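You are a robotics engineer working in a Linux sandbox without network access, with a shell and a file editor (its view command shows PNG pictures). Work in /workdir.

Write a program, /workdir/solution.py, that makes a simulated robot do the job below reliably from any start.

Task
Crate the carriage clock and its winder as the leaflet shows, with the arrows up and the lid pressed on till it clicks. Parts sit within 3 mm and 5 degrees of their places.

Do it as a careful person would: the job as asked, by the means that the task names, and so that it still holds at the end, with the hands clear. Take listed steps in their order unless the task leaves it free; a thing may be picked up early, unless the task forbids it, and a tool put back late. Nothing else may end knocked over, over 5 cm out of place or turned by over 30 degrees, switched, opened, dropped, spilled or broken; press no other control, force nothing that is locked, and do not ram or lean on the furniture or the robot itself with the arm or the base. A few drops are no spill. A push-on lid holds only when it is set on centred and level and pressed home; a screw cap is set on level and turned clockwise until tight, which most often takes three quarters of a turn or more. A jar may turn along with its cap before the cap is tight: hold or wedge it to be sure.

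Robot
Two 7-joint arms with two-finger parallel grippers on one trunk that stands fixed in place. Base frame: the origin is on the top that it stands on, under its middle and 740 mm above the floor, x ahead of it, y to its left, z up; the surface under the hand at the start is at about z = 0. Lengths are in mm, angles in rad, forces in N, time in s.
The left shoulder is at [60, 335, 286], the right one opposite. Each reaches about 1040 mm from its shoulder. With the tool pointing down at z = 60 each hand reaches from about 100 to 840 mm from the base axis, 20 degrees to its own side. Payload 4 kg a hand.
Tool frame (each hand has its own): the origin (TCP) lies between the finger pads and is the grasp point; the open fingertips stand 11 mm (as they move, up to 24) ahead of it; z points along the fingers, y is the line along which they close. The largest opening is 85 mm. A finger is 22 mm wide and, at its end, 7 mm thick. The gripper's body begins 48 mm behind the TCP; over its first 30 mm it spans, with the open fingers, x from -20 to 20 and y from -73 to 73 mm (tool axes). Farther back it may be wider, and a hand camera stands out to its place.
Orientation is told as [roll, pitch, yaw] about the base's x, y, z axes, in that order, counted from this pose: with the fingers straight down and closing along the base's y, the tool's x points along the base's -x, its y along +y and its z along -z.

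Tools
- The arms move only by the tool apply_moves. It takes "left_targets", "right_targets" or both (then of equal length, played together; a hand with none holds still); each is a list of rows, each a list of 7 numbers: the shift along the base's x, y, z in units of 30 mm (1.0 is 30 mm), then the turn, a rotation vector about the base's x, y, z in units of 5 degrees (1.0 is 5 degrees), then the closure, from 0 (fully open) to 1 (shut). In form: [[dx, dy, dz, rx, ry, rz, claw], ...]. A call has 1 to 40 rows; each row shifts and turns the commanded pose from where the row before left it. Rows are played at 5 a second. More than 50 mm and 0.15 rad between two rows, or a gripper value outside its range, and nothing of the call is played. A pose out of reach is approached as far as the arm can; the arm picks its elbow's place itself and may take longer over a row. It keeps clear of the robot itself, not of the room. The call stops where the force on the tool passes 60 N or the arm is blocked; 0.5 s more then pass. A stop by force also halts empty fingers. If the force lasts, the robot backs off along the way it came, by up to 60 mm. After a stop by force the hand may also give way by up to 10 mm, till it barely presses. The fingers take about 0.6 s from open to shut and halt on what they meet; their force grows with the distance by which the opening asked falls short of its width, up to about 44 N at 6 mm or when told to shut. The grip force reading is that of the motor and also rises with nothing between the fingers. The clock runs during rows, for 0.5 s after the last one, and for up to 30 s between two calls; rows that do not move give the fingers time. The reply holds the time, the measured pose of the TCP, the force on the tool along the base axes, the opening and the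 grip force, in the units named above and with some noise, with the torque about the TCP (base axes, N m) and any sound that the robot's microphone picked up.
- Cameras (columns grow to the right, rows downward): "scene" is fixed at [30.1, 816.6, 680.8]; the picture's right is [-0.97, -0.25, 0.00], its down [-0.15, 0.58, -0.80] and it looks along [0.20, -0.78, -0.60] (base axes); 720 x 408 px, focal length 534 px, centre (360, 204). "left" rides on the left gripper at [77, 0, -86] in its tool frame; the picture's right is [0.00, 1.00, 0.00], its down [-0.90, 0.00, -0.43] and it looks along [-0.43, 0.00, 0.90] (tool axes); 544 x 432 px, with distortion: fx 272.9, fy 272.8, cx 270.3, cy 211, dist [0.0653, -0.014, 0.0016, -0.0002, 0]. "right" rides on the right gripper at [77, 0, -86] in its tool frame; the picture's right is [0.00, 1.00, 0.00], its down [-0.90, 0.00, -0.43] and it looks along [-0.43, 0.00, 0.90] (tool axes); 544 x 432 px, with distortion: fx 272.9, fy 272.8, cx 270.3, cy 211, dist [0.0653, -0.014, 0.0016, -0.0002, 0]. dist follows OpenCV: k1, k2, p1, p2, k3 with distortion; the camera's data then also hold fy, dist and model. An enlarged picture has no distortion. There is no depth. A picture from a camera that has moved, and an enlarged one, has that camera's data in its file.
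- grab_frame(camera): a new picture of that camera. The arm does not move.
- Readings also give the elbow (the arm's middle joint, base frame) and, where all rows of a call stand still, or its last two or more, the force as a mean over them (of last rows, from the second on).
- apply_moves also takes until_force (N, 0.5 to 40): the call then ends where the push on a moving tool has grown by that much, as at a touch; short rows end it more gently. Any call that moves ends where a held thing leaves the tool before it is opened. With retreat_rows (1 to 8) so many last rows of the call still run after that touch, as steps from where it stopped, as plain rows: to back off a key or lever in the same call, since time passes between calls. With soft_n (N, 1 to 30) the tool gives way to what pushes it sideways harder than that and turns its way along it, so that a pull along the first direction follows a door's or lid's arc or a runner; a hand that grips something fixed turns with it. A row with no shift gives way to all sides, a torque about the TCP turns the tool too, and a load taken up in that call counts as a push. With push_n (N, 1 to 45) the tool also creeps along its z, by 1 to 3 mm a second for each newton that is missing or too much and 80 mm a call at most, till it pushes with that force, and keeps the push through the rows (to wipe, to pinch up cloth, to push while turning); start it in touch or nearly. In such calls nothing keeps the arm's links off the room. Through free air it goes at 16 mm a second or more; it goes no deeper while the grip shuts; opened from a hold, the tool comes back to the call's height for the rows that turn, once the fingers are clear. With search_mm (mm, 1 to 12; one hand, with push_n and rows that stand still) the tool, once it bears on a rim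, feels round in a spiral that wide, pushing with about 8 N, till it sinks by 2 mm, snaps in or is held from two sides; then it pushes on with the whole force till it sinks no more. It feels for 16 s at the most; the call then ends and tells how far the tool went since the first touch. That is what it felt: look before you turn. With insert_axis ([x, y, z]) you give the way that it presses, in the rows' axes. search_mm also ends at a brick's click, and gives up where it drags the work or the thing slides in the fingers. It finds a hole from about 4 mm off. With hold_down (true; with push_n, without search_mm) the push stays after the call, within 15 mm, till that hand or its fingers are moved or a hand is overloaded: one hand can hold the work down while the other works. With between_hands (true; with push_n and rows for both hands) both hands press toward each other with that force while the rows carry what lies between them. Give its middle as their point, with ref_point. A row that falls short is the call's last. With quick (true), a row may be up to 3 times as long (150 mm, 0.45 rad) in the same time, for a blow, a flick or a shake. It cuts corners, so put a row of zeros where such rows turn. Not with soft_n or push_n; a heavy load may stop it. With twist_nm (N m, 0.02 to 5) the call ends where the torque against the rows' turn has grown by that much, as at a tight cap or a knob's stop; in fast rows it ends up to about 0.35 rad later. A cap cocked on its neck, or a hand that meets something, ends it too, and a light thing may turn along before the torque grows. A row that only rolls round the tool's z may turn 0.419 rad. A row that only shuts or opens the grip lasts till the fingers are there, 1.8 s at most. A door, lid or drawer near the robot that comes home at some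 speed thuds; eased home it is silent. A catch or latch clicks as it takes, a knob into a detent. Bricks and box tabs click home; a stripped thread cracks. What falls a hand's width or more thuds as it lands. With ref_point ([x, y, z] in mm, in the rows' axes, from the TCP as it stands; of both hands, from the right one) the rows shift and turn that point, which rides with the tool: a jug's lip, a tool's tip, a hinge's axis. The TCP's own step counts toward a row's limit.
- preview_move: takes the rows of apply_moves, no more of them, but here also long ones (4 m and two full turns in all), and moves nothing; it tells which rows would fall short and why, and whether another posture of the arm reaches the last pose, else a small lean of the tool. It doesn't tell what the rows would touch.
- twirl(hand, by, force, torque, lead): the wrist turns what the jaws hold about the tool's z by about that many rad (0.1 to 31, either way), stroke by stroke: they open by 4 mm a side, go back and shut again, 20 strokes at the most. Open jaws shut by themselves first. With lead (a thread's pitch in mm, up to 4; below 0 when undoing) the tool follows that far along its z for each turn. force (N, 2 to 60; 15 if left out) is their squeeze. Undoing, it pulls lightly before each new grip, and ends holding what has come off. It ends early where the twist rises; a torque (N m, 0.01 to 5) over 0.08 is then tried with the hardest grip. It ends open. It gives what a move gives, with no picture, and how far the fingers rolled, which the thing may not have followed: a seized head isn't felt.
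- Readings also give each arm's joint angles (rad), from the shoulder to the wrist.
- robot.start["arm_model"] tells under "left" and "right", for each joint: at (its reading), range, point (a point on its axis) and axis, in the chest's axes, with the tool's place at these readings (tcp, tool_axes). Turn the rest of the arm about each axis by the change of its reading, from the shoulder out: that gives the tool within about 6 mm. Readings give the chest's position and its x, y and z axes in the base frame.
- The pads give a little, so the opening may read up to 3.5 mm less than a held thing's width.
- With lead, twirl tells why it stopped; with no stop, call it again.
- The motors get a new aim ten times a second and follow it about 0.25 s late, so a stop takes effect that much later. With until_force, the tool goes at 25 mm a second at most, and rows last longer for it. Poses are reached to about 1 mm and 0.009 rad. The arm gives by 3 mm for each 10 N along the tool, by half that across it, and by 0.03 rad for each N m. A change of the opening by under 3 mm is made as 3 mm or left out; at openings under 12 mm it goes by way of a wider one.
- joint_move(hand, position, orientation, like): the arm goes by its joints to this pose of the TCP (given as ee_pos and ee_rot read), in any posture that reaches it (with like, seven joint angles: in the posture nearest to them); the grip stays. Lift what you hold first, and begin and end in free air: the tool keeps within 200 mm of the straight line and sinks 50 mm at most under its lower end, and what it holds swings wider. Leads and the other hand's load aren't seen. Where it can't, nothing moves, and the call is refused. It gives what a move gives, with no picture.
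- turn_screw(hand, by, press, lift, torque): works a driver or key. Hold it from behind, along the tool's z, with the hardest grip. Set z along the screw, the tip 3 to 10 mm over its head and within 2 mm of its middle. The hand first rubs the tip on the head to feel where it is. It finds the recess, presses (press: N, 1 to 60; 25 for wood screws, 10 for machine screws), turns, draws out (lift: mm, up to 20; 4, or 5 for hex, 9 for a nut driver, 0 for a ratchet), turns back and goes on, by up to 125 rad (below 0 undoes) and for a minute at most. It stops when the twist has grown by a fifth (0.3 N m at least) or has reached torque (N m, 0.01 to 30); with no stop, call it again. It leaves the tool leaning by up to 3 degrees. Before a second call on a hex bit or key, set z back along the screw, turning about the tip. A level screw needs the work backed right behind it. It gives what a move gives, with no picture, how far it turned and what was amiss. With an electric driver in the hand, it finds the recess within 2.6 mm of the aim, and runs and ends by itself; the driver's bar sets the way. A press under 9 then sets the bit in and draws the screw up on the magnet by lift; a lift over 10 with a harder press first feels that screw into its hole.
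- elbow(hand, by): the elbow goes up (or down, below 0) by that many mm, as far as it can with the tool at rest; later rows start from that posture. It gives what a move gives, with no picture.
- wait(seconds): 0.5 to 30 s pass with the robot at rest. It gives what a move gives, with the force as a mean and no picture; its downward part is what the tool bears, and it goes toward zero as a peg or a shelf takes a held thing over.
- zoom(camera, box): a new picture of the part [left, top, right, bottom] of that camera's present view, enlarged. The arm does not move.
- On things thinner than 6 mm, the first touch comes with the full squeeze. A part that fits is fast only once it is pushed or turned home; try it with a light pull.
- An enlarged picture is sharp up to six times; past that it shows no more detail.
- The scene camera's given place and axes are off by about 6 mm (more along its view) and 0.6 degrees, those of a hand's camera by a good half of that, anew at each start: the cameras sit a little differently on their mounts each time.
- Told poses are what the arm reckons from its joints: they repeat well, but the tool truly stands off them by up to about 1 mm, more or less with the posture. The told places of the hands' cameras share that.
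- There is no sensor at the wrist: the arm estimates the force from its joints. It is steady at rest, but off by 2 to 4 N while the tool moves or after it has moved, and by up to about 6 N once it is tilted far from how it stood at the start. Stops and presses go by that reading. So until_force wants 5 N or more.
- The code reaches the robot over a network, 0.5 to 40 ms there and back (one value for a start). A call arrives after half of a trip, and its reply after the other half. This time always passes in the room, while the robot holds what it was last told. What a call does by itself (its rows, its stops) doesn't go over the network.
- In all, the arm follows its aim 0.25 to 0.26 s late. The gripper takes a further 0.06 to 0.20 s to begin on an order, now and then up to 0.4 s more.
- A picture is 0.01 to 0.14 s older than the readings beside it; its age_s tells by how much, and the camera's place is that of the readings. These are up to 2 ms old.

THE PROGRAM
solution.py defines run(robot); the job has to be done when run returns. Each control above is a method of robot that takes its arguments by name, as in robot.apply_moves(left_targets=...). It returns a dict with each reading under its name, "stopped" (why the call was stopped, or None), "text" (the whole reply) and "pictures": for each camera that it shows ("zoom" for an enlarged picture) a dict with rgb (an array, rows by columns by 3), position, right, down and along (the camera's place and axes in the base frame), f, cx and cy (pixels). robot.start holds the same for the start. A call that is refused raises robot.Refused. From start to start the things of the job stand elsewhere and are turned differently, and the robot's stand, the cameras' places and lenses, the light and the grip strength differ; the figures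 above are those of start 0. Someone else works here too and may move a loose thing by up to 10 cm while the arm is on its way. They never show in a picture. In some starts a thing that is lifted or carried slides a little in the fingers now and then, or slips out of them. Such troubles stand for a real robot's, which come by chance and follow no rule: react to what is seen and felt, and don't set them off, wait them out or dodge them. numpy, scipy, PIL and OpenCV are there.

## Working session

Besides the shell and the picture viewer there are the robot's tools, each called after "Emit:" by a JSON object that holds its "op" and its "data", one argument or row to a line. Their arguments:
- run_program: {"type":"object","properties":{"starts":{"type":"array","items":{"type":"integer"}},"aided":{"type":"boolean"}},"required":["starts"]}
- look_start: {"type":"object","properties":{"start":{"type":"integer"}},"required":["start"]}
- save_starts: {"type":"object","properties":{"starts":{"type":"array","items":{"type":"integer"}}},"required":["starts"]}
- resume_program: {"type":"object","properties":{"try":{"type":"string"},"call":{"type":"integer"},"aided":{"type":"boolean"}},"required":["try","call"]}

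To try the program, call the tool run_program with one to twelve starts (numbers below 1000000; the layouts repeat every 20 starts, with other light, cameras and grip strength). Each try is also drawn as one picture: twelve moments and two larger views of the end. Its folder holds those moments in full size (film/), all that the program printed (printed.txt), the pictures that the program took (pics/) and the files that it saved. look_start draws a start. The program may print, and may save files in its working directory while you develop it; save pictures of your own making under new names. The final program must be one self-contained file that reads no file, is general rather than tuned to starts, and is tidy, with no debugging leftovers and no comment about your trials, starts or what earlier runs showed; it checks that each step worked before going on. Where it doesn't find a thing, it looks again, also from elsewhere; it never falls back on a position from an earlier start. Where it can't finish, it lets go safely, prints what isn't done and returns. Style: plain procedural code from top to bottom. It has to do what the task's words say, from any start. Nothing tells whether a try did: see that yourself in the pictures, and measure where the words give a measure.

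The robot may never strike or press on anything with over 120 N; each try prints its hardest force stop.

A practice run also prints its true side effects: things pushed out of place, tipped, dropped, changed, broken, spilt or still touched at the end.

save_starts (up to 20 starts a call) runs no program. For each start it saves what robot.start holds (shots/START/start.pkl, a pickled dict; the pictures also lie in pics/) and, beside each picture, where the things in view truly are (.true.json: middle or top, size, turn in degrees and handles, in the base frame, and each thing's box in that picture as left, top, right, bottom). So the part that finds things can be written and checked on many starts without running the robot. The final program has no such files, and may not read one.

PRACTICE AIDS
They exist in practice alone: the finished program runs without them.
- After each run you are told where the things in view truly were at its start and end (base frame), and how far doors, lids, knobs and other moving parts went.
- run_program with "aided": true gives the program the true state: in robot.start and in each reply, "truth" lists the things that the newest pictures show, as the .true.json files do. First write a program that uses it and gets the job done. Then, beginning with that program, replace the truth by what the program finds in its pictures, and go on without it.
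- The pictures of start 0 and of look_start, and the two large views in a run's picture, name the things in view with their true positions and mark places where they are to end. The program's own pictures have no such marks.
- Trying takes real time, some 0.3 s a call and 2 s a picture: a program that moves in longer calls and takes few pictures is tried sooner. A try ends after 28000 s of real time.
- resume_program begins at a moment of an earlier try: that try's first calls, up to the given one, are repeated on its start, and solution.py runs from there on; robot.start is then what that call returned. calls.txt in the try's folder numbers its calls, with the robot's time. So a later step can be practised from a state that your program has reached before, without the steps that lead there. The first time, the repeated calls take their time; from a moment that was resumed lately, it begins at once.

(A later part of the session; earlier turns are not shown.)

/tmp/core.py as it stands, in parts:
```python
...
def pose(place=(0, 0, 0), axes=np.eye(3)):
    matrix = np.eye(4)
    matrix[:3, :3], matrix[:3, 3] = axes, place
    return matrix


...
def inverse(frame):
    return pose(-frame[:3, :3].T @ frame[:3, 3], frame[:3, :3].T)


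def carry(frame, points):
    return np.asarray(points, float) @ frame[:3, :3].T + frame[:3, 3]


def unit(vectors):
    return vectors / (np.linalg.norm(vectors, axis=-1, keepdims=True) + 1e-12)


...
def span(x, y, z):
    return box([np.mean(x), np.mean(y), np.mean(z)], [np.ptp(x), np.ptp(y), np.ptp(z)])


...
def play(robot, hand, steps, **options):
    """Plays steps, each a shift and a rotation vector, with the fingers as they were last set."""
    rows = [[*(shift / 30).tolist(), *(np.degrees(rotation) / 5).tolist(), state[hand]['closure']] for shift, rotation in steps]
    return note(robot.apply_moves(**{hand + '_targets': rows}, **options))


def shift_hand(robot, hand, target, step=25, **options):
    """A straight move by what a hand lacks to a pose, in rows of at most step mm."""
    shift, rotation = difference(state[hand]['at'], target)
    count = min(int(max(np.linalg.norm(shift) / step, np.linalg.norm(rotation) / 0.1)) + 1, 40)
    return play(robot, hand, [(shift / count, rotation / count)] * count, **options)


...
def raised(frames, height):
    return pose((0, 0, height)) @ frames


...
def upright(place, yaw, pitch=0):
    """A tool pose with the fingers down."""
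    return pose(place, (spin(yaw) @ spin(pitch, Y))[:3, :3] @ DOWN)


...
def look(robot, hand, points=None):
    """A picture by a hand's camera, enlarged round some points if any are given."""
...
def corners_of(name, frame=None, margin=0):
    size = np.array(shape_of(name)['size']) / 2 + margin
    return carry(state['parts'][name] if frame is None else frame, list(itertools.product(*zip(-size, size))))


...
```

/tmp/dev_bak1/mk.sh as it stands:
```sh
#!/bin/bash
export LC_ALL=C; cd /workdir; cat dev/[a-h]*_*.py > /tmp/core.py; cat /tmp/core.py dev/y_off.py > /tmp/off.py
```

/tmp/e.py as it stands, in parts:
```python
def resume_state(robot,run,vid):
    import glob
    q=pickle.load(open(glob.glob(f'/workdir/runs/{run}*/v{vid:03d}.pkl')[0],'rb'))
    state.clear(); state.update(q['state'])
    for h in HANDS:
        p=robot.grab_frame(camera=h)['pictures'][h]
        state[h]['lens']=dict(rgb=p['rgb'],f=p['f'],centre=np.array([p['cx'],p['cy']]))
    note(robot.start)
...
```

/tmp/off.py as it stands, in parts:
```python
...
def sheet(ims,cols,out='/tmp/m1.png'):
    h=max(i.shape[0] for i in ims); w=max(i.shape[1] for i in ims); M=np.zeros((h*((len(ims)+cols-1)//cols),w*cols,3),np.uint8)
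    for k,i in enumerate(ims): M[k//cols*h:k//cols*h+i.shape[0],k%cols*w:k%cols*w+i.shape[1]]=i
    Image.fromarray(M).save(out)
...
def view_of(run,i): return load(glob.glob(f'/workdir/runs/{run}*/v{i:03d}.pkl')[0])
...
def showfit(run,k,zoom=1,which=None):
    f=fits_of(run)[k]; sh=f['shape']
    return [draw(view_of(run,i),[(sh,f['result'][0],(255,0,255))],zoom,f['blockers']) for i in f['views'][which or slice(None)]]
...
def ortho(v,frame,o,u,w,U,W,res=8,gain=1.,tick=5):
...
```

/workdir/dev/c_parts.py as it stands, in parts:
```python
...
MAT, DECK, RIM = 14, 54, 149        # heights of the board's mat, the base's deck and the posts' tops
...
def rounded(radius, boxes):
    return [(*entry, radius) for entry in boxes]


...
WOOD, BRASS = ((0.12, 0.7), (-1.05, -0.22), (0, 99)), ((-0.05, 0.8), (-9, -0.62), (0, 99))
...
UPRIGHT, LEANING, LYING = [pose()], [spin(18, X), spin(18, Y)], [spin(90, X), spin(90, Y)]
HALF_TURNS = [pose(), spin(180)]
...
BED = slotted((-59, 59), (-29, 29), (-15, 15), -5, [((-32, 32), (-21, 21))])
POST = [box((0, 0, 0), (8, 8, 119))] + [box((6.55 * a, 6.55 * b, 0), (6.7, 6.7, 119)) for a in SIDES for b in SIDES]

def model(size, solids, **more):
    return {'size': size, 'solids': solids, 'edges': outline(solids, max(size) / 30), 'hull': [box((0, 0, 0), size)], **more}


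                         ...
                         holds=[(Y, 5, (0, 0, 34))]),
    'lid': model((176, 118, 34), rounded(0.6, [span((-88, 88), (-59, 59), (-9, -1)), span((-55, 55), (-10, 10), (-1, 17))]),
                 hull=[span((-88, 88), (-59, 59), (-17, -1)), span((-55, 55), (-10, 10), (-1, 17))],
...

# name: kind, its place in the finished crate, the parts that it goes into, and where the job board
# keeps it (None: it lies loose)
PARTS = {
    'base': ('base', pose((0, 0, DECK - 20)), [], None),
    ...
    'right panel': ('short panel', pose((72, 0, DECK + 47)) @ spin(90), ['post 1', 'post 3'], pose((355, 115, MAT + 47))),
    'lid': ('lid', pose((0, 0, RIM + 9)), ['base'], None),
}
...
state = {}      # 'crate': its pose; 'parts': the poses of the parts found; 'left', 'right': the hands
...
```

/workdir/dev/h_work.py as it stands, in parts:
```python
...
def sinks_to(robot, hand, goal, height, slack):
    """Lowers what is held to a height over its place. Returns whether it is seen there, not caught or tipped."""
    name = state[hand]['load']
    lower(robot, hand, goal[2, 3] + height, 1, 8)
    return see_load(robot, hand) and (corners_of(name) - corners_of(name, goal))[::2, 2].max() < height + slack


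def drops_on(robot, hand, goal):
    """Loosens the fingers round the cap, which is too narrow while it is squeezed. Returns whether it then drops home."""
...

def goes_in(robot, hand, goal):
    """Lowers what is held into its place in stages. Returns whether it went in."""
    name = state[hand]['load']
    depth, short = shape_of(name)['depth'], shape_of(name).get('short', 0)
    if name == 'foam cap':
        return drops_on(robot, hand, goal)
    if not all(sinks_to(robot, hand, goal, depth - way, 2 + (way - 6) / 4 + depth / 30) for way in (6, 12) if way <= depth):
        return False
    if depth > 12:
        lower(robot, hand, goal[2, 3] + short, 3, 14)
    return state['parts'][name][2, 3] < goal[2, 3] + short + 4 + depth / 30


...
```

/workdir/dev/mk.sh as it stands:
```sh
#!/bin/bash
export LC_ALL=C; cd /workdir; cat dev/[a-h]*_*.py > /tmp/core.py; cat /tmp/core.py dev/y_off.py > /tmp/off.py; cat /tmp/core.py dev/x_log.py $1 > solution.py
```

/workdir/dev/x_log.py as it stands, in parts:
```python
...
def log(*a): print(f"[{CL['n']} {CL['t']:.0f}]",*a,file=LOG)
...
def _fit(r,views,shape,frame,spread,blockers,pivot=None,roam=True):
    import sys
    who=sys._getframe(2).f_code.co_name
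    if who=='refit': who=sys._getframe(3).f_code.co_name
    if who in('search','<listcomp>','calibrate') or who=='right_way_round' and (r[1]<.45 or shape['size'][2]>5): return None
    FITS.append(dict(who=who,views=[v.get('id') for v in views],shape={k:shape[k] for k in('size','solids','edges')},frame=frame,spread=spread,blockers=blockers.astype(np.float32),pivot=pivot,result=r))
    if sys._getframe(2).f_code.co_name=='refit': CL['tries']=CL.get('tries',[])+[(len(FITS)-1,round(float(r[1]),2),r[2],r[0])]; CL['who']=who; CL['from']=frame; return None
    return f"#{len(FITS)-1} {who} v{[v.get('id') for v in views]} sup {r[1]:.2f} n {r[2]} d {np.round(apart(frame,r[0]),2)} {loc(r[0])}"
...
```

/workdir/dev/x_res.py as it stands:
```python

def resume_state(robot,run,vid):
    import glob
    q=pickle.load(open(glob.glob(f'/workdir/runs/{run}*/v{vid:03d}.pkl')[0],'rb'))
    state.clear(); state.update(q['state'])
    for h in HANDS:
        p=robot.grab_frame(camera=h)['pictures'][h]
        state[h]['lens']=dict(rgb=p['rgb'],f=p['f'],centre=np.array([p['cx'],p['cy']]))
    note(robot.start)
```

Emit:
{"op": "run_program", "data": {
  "starts": [42],
  "aided": true
}}

```text
start 42: the program ran to its end; ended at 87 s after 47 calls; force stops 0; side effects: crate lid is still touched; picture: runs/028_start42/film.png
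truly, at the start (base frame, mm): foam bed middle [346.0, 306.0, 29.0], turned 126.0 degrees; carriage clock middle [485.0, 382.0, 50.0], turned -100.0 degrees; clock winder middle [250.0, 425.0, 43.0], turned -90.0 degrees; foam cap middle [197.0, 155.0, 26.0], turned 99.0 degrees; corner post middle [435.0, 250.0, 78.0], turned -90.0 degrees; corner post middle [435.0, 315.0, 78.0], turned -90.0 degrees; corner post middle [435.0, 380.0, 78.0], turned -90.0 degrees; corner post middle [435.0, 445.0, 78.0], turned -90.0 degrees; long panel middle [450.0, -130.0, 61.0], turned -90.0 degrees; short panel middle [450.0, -275.0, 61.0], turned -90.0 degrees; long panel middle [395.0, -130.0, 61.0], turned -90.0 degrees; short panel middle [395.0, -275.0, 61.0], turned -90.0 degrees; crate lid middle [239.0, -223.0, 31.0], turned -136.0 degrees; towel middle [322.0, 736.0, 21.0], its own corners [[286.0, 709.0, 3.0], [372.0, 631.0, 3.0], [351.0, 892.0, 5.0], [188.0, 737.0, 4.0]], 30% lying open; crate leaflet middle [615.0, 80.0, 133.0], turned -90.0 degrees; crate base middle [335.0, 80.0, 37.0], turned -90.0 degrees
truly, at the end (base frame, mm): foam bed middle [346.0, 306.0, 29.0], turned 126.0 degrees; carriage clock middle [485.0, 382.0, 50.0], turned -100.0 degrees; clock winder middle [250.0, 425.0, 43.0], turned -90.0 degrees; foam cap middle [197.0, 155.0, 26.0], turned 99.0 degrees; corner post middle [435.0, 250.0, 78.0], turned -90.0 degrees; corner post middle [435.0, 315.0, 78.0], turned -90.0 degrees; corner post middle [435.0, 380.0, 78.0], turned -90.0 degrees; corner post middle [435.0, 445.0, 78.0], turned -90.0 degrees; long panel middle [450.0, -130.0, 61.0], turned -90.0 degrees; long panel middle [395.0, -130.0, 61.0], turned -90.0 degrees; short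 panel middle [395.0, -275.0, 61.0], turned -90.0 degrees; crate lid middle [250.0, 26.0, 216.0], turned 0.0 degrees; crate base middle [335.0, 80.0, 37.0], turned -90.0 degrees; crate job board middle [335.0, 80.0, 15.0], turned -90.0 degrees; crate leaflet middle [615.0, 80.0, 133.0], turned -90.0 degrees
 t 87
```

```bash
cd /workdir; dev/lg 028 "plan lid" 100 | cut -c1-140; ls runs/028*/v*.pkl | tail -3
```

```text
[22 30] plan lid n 66 final True left w 20 o 42.0 slant 0/0 goal [0 0 158 0 0 180.] 
[27 43] refit #2 g v[9] sup [0.88, 0.97] n 136 d [1 1.2] [303.6 -97.8 29 0.9 -0.3 134.6] 
[33 49] refit #3 g v[10] sup [0.94] n 135 d [0.5 0.1] [303.8 -97.6 28.7 0.8 -0.2 134.5] 
[37 54] refit #6 g v[11] sup [0.83, 0.84, 0.87, 0.8] n 122 d [0.4 0.7] [303.5 -97.9 73.8 0.4 0.2 134.8] 
[37 54] pick -> True 
[39 72] apply l [34.8 -86.1 231.] F [0.3, 1.3, -3.4] o 22.0 ['left hand out of reach, approached as far as the arm can: row 10 (row 10: join
[43 83] view 12 0 [1.95 159.46 165.49]
[45 85] view 13 25 [0.62 215.07 83.83]
[47 87] view 14 50 [2.67 229.3 -14.56]
runs/028_start42/v012.pkl
runs/028_start42/v013.pkl
runs/028_start42/v014.pkl
```

```bash
cd /workdir; sed -i "s/if who=='refit': who=sys._getframe(3).f_code.co_name/if who=='refit': who=sys._getframe(4).f_code.co_name/" dev/x_log.py; dev/vs 028 3 f3 f6 11 f6 13 14; python - <<'E'
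exec(open('/tmp/off.py').read())
ims=showfit('028',3)+showfit('028',6)+[np.clip(view_of('028',i)['rgb'],0,255).astype(np.uint8) for i in (11,12,13,14)]
sheet(ims,3)
E
```

```text
(no output)
```

View /tmp/m1.png

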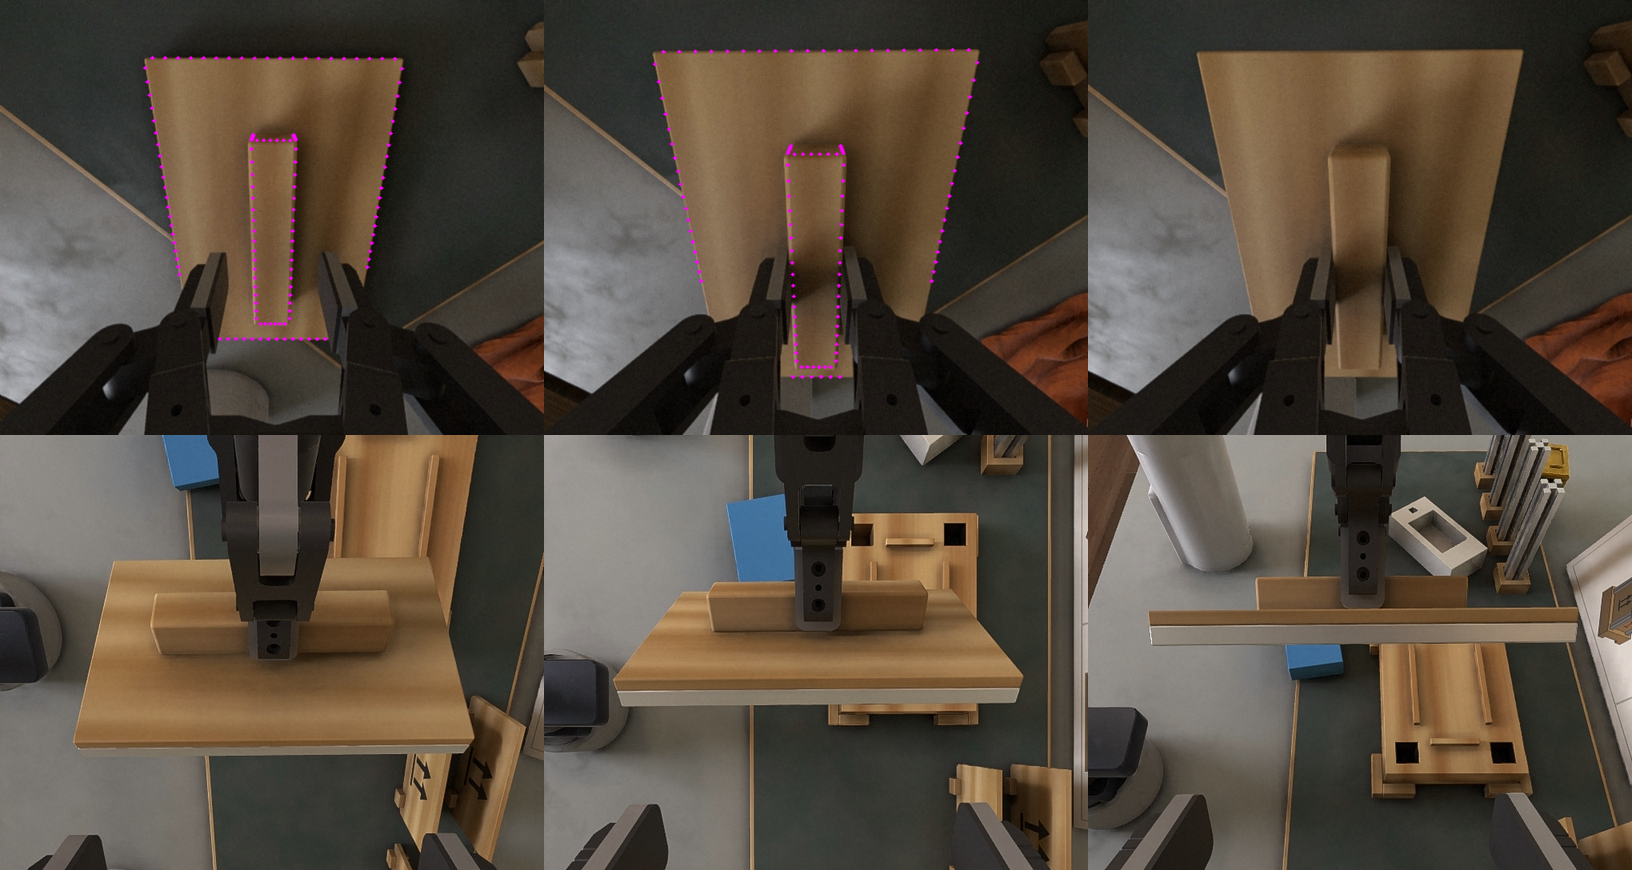

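```bash
cd /workdir; cat > /tmp/e1.py <<'E'
def _run(robot):
    resume_state(robot,'028_start42',14)
    name='lid'; o='right'
    shift_hand(robot,'left',raised(state['left']['at'],60))
    mid=state['parts'][name][:3,3]
    def T(ry,pitch):
        tool=upright((0,0,0),ry,pitch); cam=tool@state[o]['mount']
        tool[:3,3]=mid-230*cam[:3,:3]@unit(np.array([0,-0.3,1]))-cam[:3,3]
        return tool
    for pitch in (60,75,90):
        shift_hand(robot,o,T(270,pitch))
        v=look(robot,o,corners_of(name,margin=8)); log('view',v['id'],pitch,carry(inverse(state['parts'][name]),v['at'][:3,3]))
E
cat dev/x_res.py /tmp/e1.py > /tmp/e.py; bash dev/mk.sh /tmp/e.py
```

```text
(no output)
```

Emit:
{"op": "resume_program", "data": {
  "try": "028_start42",
  "call": 47,
  "aided": true
}}

```text
start 42: the program ran to its end; ended at 95 s after 9 calls; force stops 0; side effects: crate lid is still touched; picture: runs/029_start42/film.png
truly, at the start (base frame, mm): foam bed middle [346.0, 306.0, 29.0], turned 126.0 degrees; carriage clock middle [485.0, 382.0, 50.0], turned -100.0 degrees; clock winder middle [250.0, 425.0, 43.0], turned -90.0 degrees; foam cap middle [197.0, 155.0, 26.0], turned 99.0 degrees; corner post middle [435.0, 250.0, 78.0], turned -90.0 degrees; corner post middle [435.0, 315.0, 78.0], turned -90.0 degrees; corner post middle [435.0, 380.0, 78.0], turned -90.0 degrees; corner post middle [435.0, 445.0, 78.0], turned -90.0 degrees; long panel middle [450.0, -130.0, 61.0], turned -90.0 degrees; short panel middle [450.0, -275.0, 61.0], turned -90.0 degrees; long panel middle [395.0, -130.0, 61.0], turned -90.0 degrees; short panel middle [395.0, -275.0, 61.0], turned -90.0 degrees; crate lid middle [239.0, -223.0, 31.0],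 turned -136.0 degrees; towel middle [322.0, 736.0, 21.0], its own corners [[286.0, 709.0, 3.0], [372.0, 631.0, 3.0], [351.0, 892.0, 5.0], [188.0, 737.0, 4.0]], 30% lying open; crate leaflet middle [615.0, 80.0, 133.0], turned -90.0 degrees; crate base middle [335.0, 80.0, 37.0], turned -90.0 degrees
truly, at the end (base frame, mm): foam bed middle [346.0, 306.0, 29.0], turned 126.0 degrees; carriage clock middle [485.0, 382.0, 50.0], turned -100.0 degrees; clock winder middle [250.0, 425.0, 43.0], turned -90.0 degrees; foam cap middle [197.0, 155.0, 26.0], turned 99.0 degrees; corner post middle [435.0, 250.0, 78.0], turned -90.0 degrees; corner post middle [435.0, 315.0, 78.0], turned -90.0 degrees; corner post middle [435.0, 380.0, 78.0], turned -90.0 degrees; corner post middle [435.0, 445.0, 78.0], turned -90.0 degrees; long panel middle [450.0, -130.0, 61.0], turned -90.0 degrees; long panel middle [395.0, -130.0, 61.0], turned -90.0 degrees; crate lid middle [251.0, 26.0, 276.0], turned 0.0 degrees; crate base middle [335.0, 80.0, 37.0], turned -90.0 degrees; crate job board middle [335.0, 80.0, 15.0], turned -90.0 degrees; crate leaflet middle [615.0, 80.0, 133.0], turned -90.0 degrees
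 t 94
```

```bash
cd /workdir; dev/lg 029 . 100 | cut -c1-140; python - <<'E'
exec(open('/tmp/off.py').read())
v=view_of('028',14); F=v['state']['parts']['lid']
a=ortho(v,F,(0,59,0),X,Z,(-95,95),(-25,25),res=8,gain=1.2)
b=np.hstack([np.clip(view_of('029',i)['rgb'],0,255).astype(np.uint8) for i in (1,2,3)])
sheet([a,b],1)
E
```

```text
[5 89] view 1 60 [2.36 222.94 -54.59]
[6 94] apply r [199.6 -88.4 290.3] F [-1.6, -1.7, -2.0] o 85.2 ['right hand out of reach, approached as far as the arm can: row 2 (row 2: jo
[7 94] view 2 75 [1.35 212.29 -84.89]
[8 94] apply r [199 -88.2 289.2] F [0.0, -1.5, -2.0] o 85.2 ['right hand out of reach, approached as far as the arm can: row 1 (row 1: joint
[9 94] view 3 90 [2.06 211.23 -84.82]
```

View /tmp/m1.png

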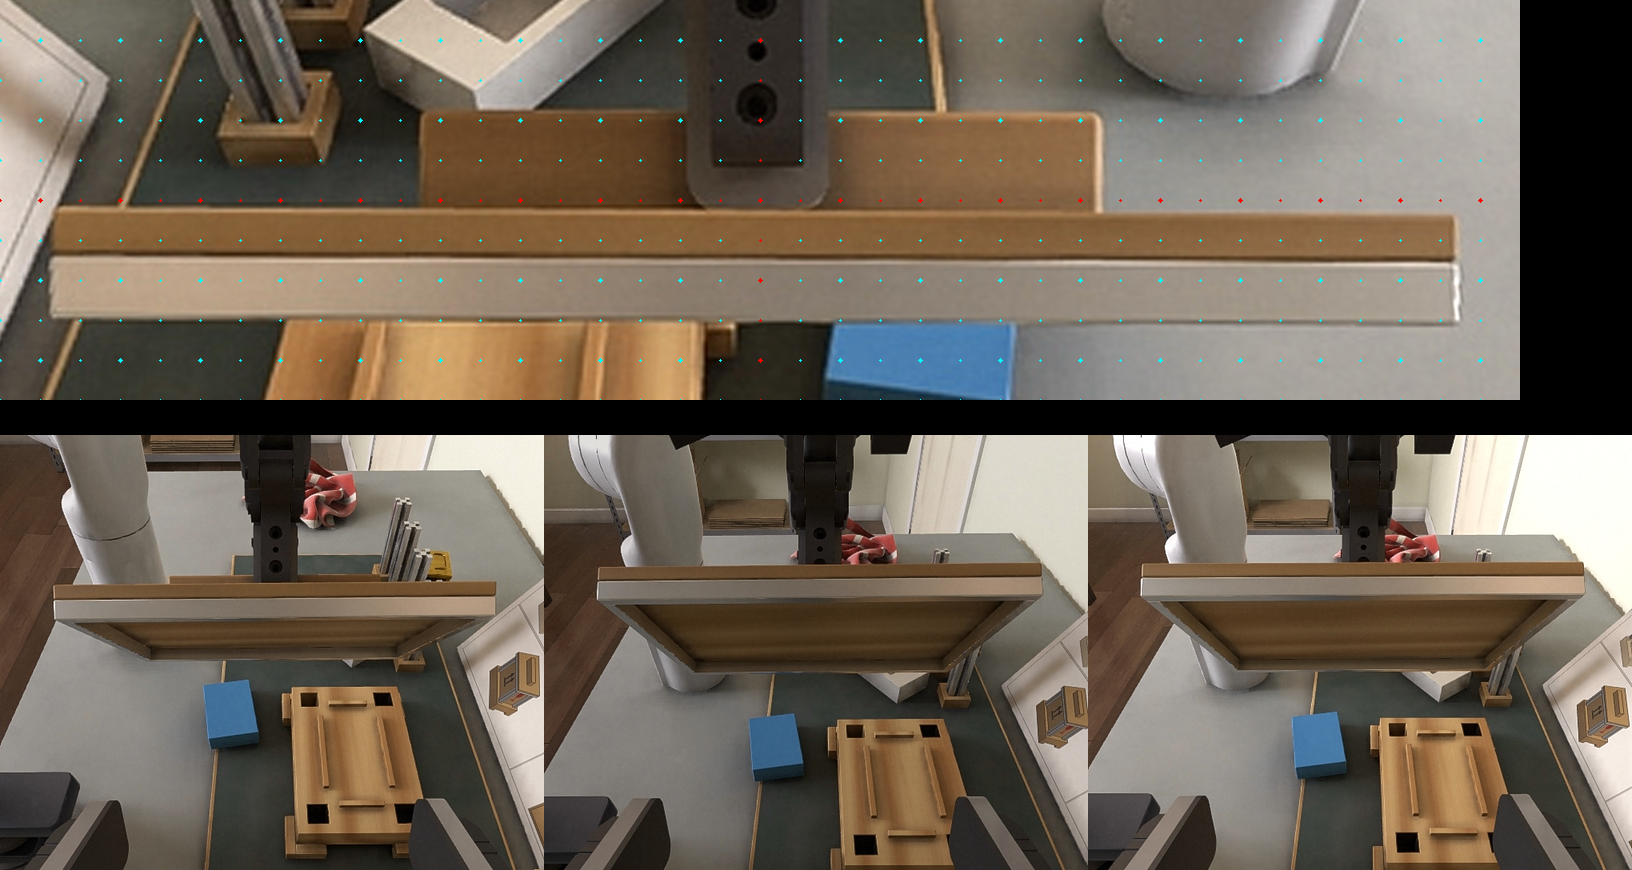

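```bash
cd /workdir; python - <<'E'
p='/workdir/dev/c_parts.py'; s=open(p).read()
a=s.index("    'lid': model("); b=s.index("}\n\n# name: kind")
s=s[:a]+'''    'lid': model((176, 118, 34), rounded(0.5, LID[:1]) + rounded(2, LID[1:]), hull=LID,
                 tint=WOOD, rests=UPRIGHT, alike=HALF_TURNS, depth=8,
                 holds=[(Y, 22, (x, 0, z)) for x in (0, -15, 15) for z in (10, 15)]),
'''+s[b:]
s=s.replace("POST = [","LID = [span((-88, 88), (-59, 59), (-17, -3)), span((-55, 55), (-11, 11), (-5, 17))]\nPOST = [")
s=s.replace("pose((0, 0, RIM + 9)), ['base'], None)","pose((0, 0, RIM + 9)), [f'post {i + 1}' for i in range(4)], None)")
open(p,'w').write(s)
p='/workdir/dev/h_work.py'; s=open(p).read()
s=s.replace('''def goes_in(robot, hand, goal):''','''def clicks_home(robot, hand, goal):
    """Sets the lid on and presses it down. Returns whether it clicked."""
    if not sinks_to(robot, hand, goal, 2, 3):
        return False
    for force in (25, 42):
        if 'click' in play(robot, hand, [(0 * Z, 0 * Z)] * 10, push_n=force)['text']:
            return True
    return False


def goes_in(robot, hand, goal):''')
s=s.replace('''        return drops_on(robot, hand, goal)
''','''        return drops_on(robot, hand, goal)
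    if name == 'lid':
        return clicks_home(robot, hand, goal)
''')
open(p,'w').write(s)
E
bash dev/mk.sh
```

```text
(no output)
```

Emit:
{"op": "run_program", "data": {
  "starts": [40,42,49],
  "aided": true
}}

```text
start 40: the program ran to its end; ended at 459 s after 372 calls; force stops 0; side effects: none; picture: runs/030_start40/film.png
truly, at the start (base frame, mm): foam bed middle [290.0, 240.0, 29.0], turned -90.0 degrees; carriage clock middle [430.0, 413.0, 50.0], turned 91.0 degrees; clock winder middle [200.0, 375.0, 43.0], turned -90.0 degrees; foam cap middle [152.0, 8.0, 26.0], turned 36.0 degrees; corner post middle [385.0, 200.0, 78.0], turned -90.0 degrees; corner post middle [385.0, 265.0, 78.0], turned -90.0 degrees; corner post middle [385.0, 330.0, 78.0], turned -90.0 degrees; corner post middle [385.0, 395.0, 78.0], turned -90.0 degrees; long panel middle [400.0, -180.0, 61.0], turned -90.0 degrees; short panel middle [400.0, -325.0, 61.0], turned -90.0 degrees; long panel middle [345.0, -180.0, 61.0], turned -90.0 degrees; short panel middle [345.0, -325.0, 61.0], turned -90.0 degrees; crate lid middle [225.0, -333.0, 31.0], turned -139.0 degrees; crate leaflet middle [561.0, 32.0, 133.0], turned -92.0 degrees; crate base middle [285.0, 30.0, 37.0], turned -90.0 degrees; crate job board middle [285.0, 30.0, 15.0], turned -90.0 degrees
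truly, at the end (base frame, mm): foam bed middle [285.0, 30.0, 69.0], turned -90.0 degrees; carriage clock middle [285.0, 30.0, 100.0], turned -90.0 degrees; clock winder middle [285.0, -17.0, 89.0], turned -90.0 degrees; foam cap middle [286.0, 31.0, 135.0], turned 90.0 degrees; corner post middle [328.0, -42.0, 90.0], turned -90.0 degrees; corner post middle [328.0, 102.0, 90.0], turned -90.0 degrees; corner post middle [242.0, -42.0, 90.0], turned 180.0 degrees; corner post middle [242.0, 102.0, 90.0], turned -180.0 degrees; long panel middle [242.0, 30.0, 101.0], turned -90.0 degrees; long panel middle [328.0, 30.0, 101.0], turned -90.0 degrees; short panel middle [345.0, -325.0, 61.0], turned -90.0 degrees; crate lid middle [225.0, -333.0, 31.0], turned -139.0 degrees; orange t-shirt middle [271.0, -571.0, 32.0], its own corners (two of the hem, then the upper outer ends) [[186.0, -585.0, 2.0], [263.0, -567.0, 1.0], [319.0, -669.0, 1.0], [214.0, -497.0, 1.0]], the middle of its top edge [361.0, -599.0, 2.0], 20% lying open; crate base middle [285.0, 30.0, 37.0], turned -90.0 degrees; crate job board middle [285.0, 30.0, 15.0], turned -90.0 degrees; crate leaflet middle [561.0, 32.0, 133.0], turned -92.0 degrees
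Not done: near panel
bed:p winder:p clock:p cap:p p1:p p2:p p3:p p4:p far:p near:a near:s t 459

start 42: the program ran to its end; ended at 848 s after 669 calls; force stops 1, the hardest at 74 N; side effects: none; picture: runs/030_start42/film.png
truly, at the start (base frame, mm): foam bed middle [346.0, 306.0, 29.0], turned 126.0 degrees; carriage clock middle [485.0, 382.0, 50.0], turned -100.0 degrees; clock winder middle [250.0, 425.0, 43.0], turned -90.0 degrees; foam cap middle [197.0, 155.0, 26.0], turned 99.0 degrees; corner post middle [435.0, 250.0, 78.0], turned -90.0 degrees; corner post middle [435.0, 315.0, 78.0], turned -90.0 degrees; corner post middle [435.0, 380.0, 78.0], turned -90.0 degrees; corner post middle [435.0, 445.0, 78.0], turned -90.0 degrees; long panel middle [450.0, -130.0, 61.0], turned -90.0 degrees; short panel middle [450.0, -275.0, 61.0], turned -90.0 degrees; long panel middle [395.0, -130.0, 61.0], turned -90.0 degrees; short panel middle [395.0, -275.0, 61.0], turned -90.0 degrees; crate lid middle [239.0, -223.0, 31.0], turned -136.0 degrees; towel middle [322.0, 736.0, 21.0], its own corners [[286.0, 709.0, 3.0], [372.0, 631.0, 3.0], [351.0, 892.0, 5.0], [188.0, 737.0, 4.0]], 30% lying open; crate leaflet middle [615.0, 80.0, 133.0], turned -90.0 degrees; crate base middle [335.0, 80.0, 37.0], turned -90.0 degrees
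truly, at the end (base frame, mm): foam bed middle [294.0, -165.0, 69.0], turned -122.0 degrees; carriage clock middle [293.0, -165.0, 100.0], turned -122.0 degrees; clock winder middle [269.0, -205.0, 89.0], turned -113.0 degrees; corner post middle [292.0, -249.0, 90.0], turned -122.0 degrees; corner post middle [369.0, -128.0, 90.0], turned -122.0 degrees; corner post middle [220.0, -204.0, 89.0], turned 148.0 degrees; corner post middle [297.0, -82.0, 90.0], turned 148.0 degrees; long panel middle [258.0, -143.0, 101.0], turned -122.0 degrees; short panel middle [256.0, -227.0, 101.0], turned -32.0 degrees; long panel middle [331.0, -189.0, 101.0], turned -123.0 degrees; short panel middle [333.0, -105.0, 101.0], turned -32.0 degrees; crate lid middle [294.0, -166.0, 158.0], turned -124.0 degrees; orange t-shirt middle [321.0, -521.0, 32.0], its own corners (two of the hem, then the upper outer ends) [[236.0, -535.0, 2.0], [313.0, -517.0, 1.0], [369.0, -619.0, 1.0], [264.0, -447.0, 1.0]], the middle of its top edge [411.0, -549.0, 2.0], 20% lying open; towel middle [322.0, 736.0, 21.0], its own corners [[286.0, 709.0, 3.0], [372.0, 631.0, 3.0], [351.0, 892.0, 5.0], [188.0, 737.0, 4.0]], 30% lying open
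Not done: lid
bed:p winder:p clock:p cap:p p1:p p2:p p3:p p4:p far:p near:p left:p right:p lid:l t 848

start 49: the program ran to its end; ended at 416 s after 324 calls; force stops 0; side effects: none; picture: runs/030_start49/film.png
truly, at the start (base frame, mm): foam bed middle [269.0, 308.0, 29.0], turned -4.0 degrees; carriage clock middle [311.0, 415.0, 50.0], turned 90.0 degrees; clock winder middle [200.0, 475.0, 43.0], turned -90.0 degrees; foam cap middle [132.0, 84.0, 26.0], turned -104.0 degrees; corner post middle [385.0, 300.0, 78.0], turned -90.0 degrees; corner post middle [385.0, 365.0, 78.0], turned -90.0 degrees; corner post middle [385.0, 430.0, 78.0], turned -90.0 degrees; corner post middle [385.0, 495.0, 78.0], turned -90.0 degrees; long panel middle [400.0, -80.0, 61.0], turned -90.0 degrees; short panel middle [400.0, -225.0, 61.0], turned -90.0 degrees; long panel middle [345.0, -80.0, 61.0], turned -90.0 degrees; short panel middle [345.0, -225.0, 61.0], turned -90.0 degrees; crate lid middle [135.0, -178.0, 31.0], turned 20.0 degrees; crate base middle [285.0, 130.0, 37.0], turned -90.0 degrees; crate leaflet middle [562.0, 140.0, 133.0], turned -91.0 degrees; crate job board middle [285.0, 130.0, 15.0], turned -90.0 degrees
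truly, at the end (base frame, mm): foam bed middle [286.0, 130.0, 69.0], turned -90.0 degrees; carriage clock middle [287.0, 131.0, 100.0], turned -90.0 degrees; clock winder middle [286.0, 84.0, 89.0], turned -90.0 degrees; foam cap middle [287.0, 131.0, 135.0], turned -90.0 degrees; corner post middle [328.0, 58.0, 90.0], turned -90.0 degrees; corner post middle [328.0, 202.0, 90.0], turned -90.0 degrees; corner post middle [242.0, 58.0, 90.0], turned 180.0 degrees; corner post middle [242.0, 202.0, 90.0], turned -90.0 degrees; long panel middle [400.0, -80.0, 61.0], turned -90.0 degrees; short panel middle [400.0, -225.0, 61.0], turned -90.0 degrees; long panel middle [327.0, 131.0, 101.0], turned -90.0 degrees; short panel middle [345.0, -225.0, 61.0], turned -90.0 degrees; crate lid middle [135.0, -178.0, 31.0], turned 20.0 degrees; orange t-shirt middle [271.0, -470.0, 32.0], its own corners (two of the hem, then the upper outer ends) [[186.0, -485.0, 2.0], [263.0, -467.0, 1.0], [319.0, -569.0, 1.0], [214.0, -397.0, 1.0]], the middle of its top edge [361.0, -498.0, 2.0], 20% lying open; crate base middle [285.0, 130.0, 37.0], turned -90.0 degrees; crate job board middle [285.0, 130.0, 15.0], turned -90.0 degrees
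Not done: far panel
bed:p winder:p clock:p cap:p p1:p p2:p p3:p p4:p far:a far:s t 416
```

```bash
cd /workdir; dev/lg 030_start42 "plan lid" 44 | cut -c1-170; grep -i -m5 "click\|sound\|heard" runs/030_start42/log.txt | cut -c1-400; echo; dev/lg 030_start40 "plan near" 30 | tail -12| cut -c1-150;  dev/lg 030_start49 "plan far" 30 | tail -12 | cut -c1-150
```

```text
[462 600] plan lid n 66 final True left w 22 o 44.0 slant 0/0 goal [0 0 158 0 0 0.] 
[469 613] fit #158 see_site v[155, 156, 157] sup 0.97 n 858 d [1.08 0.15] [0.65 -0.78 -0.37 0.06 -0.14 -0.] 
[472 616] refit #159 see_part v[158] sup [0.99] n 136 d [0.7 0.4] [304 -96.9 30.9 0.1 -0 -45.6] 
[478 622] refit #160 see_part v[159] sup [0.91, 0.92] n 134 d [0.4 0.1] [303.7 -96.8 30.6 0.1 0 -45.6] 
[482 627] refit #162 see_load v[160] sup [0.9, 0.9, 0.9] n 114 d [0.3 0.4] [304.5 -96.9 76.5 -0 -0.4 -45.2] 
[482 627] pick -> True 
[485 631] refit #165 see_load v[161] sup [0.94, 0.94] n 114 d [0.1 0.1] [-0.2 0.6 182.5 -0.2 -0 -0.] 
[491 641] lower to 159.6 F [-1 -0.3 -0.4] part [0.46 -0.97 159.8 0.01 -0.56 -0.03] 
[492 641] refit #167 see_load v[162] sup [0.95] n 114 d [0 0.1] [0.4 -1 159.8 -0 -0.6 -0.1] 
[493 643] apply l [0.9 -0.6 182.6] F [-4.5, 3.8, 24.0] o 22.0 {'push_n': 25} ['heard: snap']
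[494 646] goes_in -> False 
[496 647] refit #169 see_load v[163] sup [0.73, 0.98] n 100 d [3.6 0.9] [-0.3 -1.2 157.9 -0 0.3 -0.2] 
[500 653] lower to 159.6 F [0.8 2 -8.5] part [0.68 -0.99 161 0.18 -0.19 0.18] 
[501 653] refit #170 see_load v[164] sup [0.98] n 100 d [0.2 0.2] [0.6 -1 160.9 0.2 -0.1 0.] 
[503 658] goes_in -> False 
[505 659] refit #171 see_load v[165] sup [0.97] n 100 d [0 0.4] [1.1 -0.2 157.8 -0 0.3 -0.] 
[511 666] apply l [1.3 0.5 195.1] F [0.5, 0.0, -10.6] o 22.0 {'until_force': 8} STOP ["stopped in row 5 (left hand): the force on the tool changed by as much as was asked
[511 666] lower to 159.6 F [0.5 0 -10.6] part [0.78 0.7 173.75 0.06 -0.11 0.1] 
[512 666] refit #172 see_load v[166] sup [0.98] n 100 d [0.1 0.3] [0.8 0.7 173.7 0.2 0.2 0.1] 
[512 666] goes_in -> False 
[514 667] refit #173 see_load v[167] sup [0.98] n 100 d [0.1 0.] [1.2 0.8 175.9 0.3 0 0.] 
[520 674] apply l [0.2 -0.9 194.4] F [-0.9, 0.8, -10.6] o 22.0 {'until_force': 8} STOP ["stopped in row 5 (left hand): the force on the tool changed by as much as was ask
[520 674] lower to 159.6 F [-0.9 0.8 -10.6] part [-0.13 -0.73 172.98 0.06 -0.16 -0.06] 
[521 674] refit #174 see_load v[168] sup [0.98] n 100 d [0.1 0.2] [-0.2 -0.7 173 0.3 -0.1 -0.] 
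[521 674] goes_in -> False 
[523 675] refit #175 see_load v[169] sup [0.98] n 100 d [0.1 0.] [0.2 -0.3 175.9 0.6 -0.3 0.1] 
[529 682] apply l [1 -0.9 195.6] F [-1.8, 1.0, -6.7] o 22.0 {'until_force': 8} STOP ["stopped in row 6 (left hand): the force on the tool changed by as much as was asked;
[529 682] lower to 159.6 F [-1.8 1 -6.7] part [0.44 -0.99 174.19 -0.43 0.5 -0.07] 
[530 682] refit #176 see_load v[170] sup [0.98] n 100 d [0.1 0.1] [0.4 -1 174.2 -0.4 0.6 -0.1] 
[530 682] goes_in -> False 
[532 683] refit #177 see_load v[171] sup [0.99] n 100 d [0.1 0.2] [1.2 -0.1 174.6 -0 0.1 0.] 
[538 690] apply l [2 -0.4 195.] F [-1.8, 1.7, -7.5] o 22.0 {'until_force': 8} STOP ["stopped in row 6 (left hand): the force on the tool changed by as much as was asked; 
[538 690] lower to 159.6 F [-1.8 1.7 -7.5] part [1.66 -0.45 173.5 -0.45 0.12 -0.21] 
[539 690] refit #178 see_load v[172] sup [0.96] n 100 d [0 0.1] [1.7 -0.4 173.5 -0.5 0.2 -0.2] 
[539 690] goes_in -> False 
[541 690] refit #179 see_load v[173] sup [0.98] n 100 d [0.1 0.1] [2.1 0.9 175.8 0.1 -0.1 0.] 
[547 698] apply l [2.2 0.3 194.2] F [-0.5, 0.7, -10.3] o 22.0 {'until_force': 8} STOP ["stopped in row 6 (left hand): the force on the tool changed by as much as was aske
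[547 698] lower to 159.6 F [-0.5 0.7 -10.3] part [1.86 0.36 172.65 -0.28 0.16 -0.08] 
[548 698] refit #180 see_load v[174] sup [0.99] n 100 d [0 0.2] [1.9 0.4 172.7 -0.1 0.3 -0.] 
[548 698] goes_in -> False 
[550 698] refit #181 see_load v[175] sup [0.99] n 100 d [0 0.2] [3.1 1 176.4 0.2 0 -0.] 
[556 706] apply l [2.1 1.4 195.5] F [-1.0, -0.2, -10.3] o 22.0 {'until_force': 8} STOP ["stopped in row 6 (left hand): the force on the tool changed by as much as was ask
[556 706] lower to 159.6 F [-1 -0.2 -10.3] part [2.11 1.57 173.95 0.09 -0.28 -0.04] 
[557 706] refit #182 see_load v[176] sup [0.98] n 100 d [0.1 0.4] [2.1 1.6 173.9 0.2 0 -0.3] 
[493 643]     apply l [  0.9  -0.6 182.6] F [-4.5, 3.8, 24.0] o 22.0 {'push_n': 25}  ['heard: snap']

[357 438] refit #112 see_load v[115, 116] sup [0.92, 0.92] n 94 d [0.2 0.1] [-0.1 -43.9 212.3 -0.2 0.1 0.] 
[360 443] lower to 189.3 F [1.3 -1.5 1.2] part [-0.36 -42.83 189.82 0.15 -0.23 -0.14] 
[362 443] refit #114 see_load v[117, 118] sup [0.93, 0.94] n 80 d [0.1 0.1] [-0.4 -42.7 189.9 0.3 -0.2 -0.1] 
[363 445] lower to 183.3 F [1.4 -0.6 0.3] part [-0.7 -43.14 183.38 0.26 -0.19 -0.14] 
[365 445] refit #116 see_load v[119, 120] sup [0.93, 0.93] n 80 d [0.1 0.1] [-0.7 -43.1 183.4 0.3 -0.2 -0.2] 
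[366 450] lower to 115.3 F [1.9 0.5 1.2] part [-0.22 -42.77 114.33 0.34 -0.16 -0.15] 
[366 450] goes_in -> True 
[372 459] refit #119 inspect v[121, 122] sup [0.91, 0.94] n 201 d [4.1 0.2] [0.7 -42.8 103.3 0.5 -0.3 -0.2] 
[372 459] inspect -> True 
[372 459] move_part near panel ==> again 
[372 459] plan near panel n 0 final False 
[372 459] move_part near panel ==> stuck 
[305 392] refit #107 see_load v[98, 99] sup [1.0] n 135 d [0.2 0.3] [-0.4 43 212.5 0 -0.1 0.1] 
[311 400] lower to 190.6 F [-0.1 0.1 -0.7] part [-0.98 41.97 189.84 0.12 0.17 0.19] 
[313 400] refit #108 see_load v[100, 101] sup [0.98] n 145 d [0.6 0.5] [-1.4 42 189.4 0.1 0.6 0.2] 
[314 401] lower to 184.6 F [-0.7 0.7 0.2] part [-1.65 41.77 184.6 0.11 0.63 0.17] 
[316 401] refit #109 see_load v[102, 103] sup [0.96] n 135 d [0.1 0.1] [-1.7 41.8 184.5 0.1 0.7 0.2] 
[317 406] lower to 116.6 F [-0.4 0.1 0.5] part [-1.55 42.29 115.2 0.11 0.62 0.15] 
[317 406] goes_in -> True 
[324 416] refit #112 inspect v[104, 105] sup [0.59, 0.83, 0.87, 0.73] n 155 d [4.7 2.6] [-1.9 43 104.8 2.6 -0.1 0.3] 
[324 416] inspect -> True 
[324 416] move_part far panel ==> again 
[324 416] plan far panel n 0 final False 
[324 416] move_part far panel ==> stuck 
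```

```bash
cd /workdir; grep "inspect v" runs/030_*/log.txt | cut -c1-170; python - <<'E'
exec(open('/tmp/off.py').read())
sheet(showfit('030_start40',119)+showfit('030_start49',112),2)
E
```

```text
runs/030_start40/log.txt:[337 420] refit #107 inspect v[106, 107] sup [1.0] n 110 d [1.8 0.1] [ -0.1  42.7 101.2  -0.2  -0.2   0.2] 
runs/030_start40/log.txt:[372 459] refit #119 inspect v[121, 122] sup [0.91, 0.94] n 201 d [4.1 0.2] [  0.7 -42.8 103.3   0.5  -0.3  -0.2] 
runs/030_start42/log.txt:[337 428] refit #123 inspect v[106, 107] sup [0.97] n 116 d [1.9 0.4] [  0.4  41.9 102.    0.2   0.1  -0. ] 
runs/030_start42/log.txt:[377 473] refit #131 inspect v[121, 122] sup [0.97] n 142 d [2.3 0.6] [  1.  -42.9 101.3   0.   -0.1  -0.4] 
runs/030_start42/log.txt:[416 526] refit #149 inspect v[136, 137] sup [0.93, 0.99] n 125 d [1.3 0.7] [-71.6  -1.8 101.4  -0.2   0.1  89.9] 
runs/030_start42/log.txt:[457 587] refit #157 inspect v[151, 152] sup [0.94] n 122 d [1.1 0.5] [ 72.9  -1.4 101.2   0.2  -0.1  90. ] 
runs/030_start49/log.txt:[324 416] refit #112 inspect v[104, 105] sup [0.59, 0.83, 0.87, 0.73] n 155 d [4.7 2.6] [ -1.9  43.  104.8   2.6  -0.1   0.3] 
```

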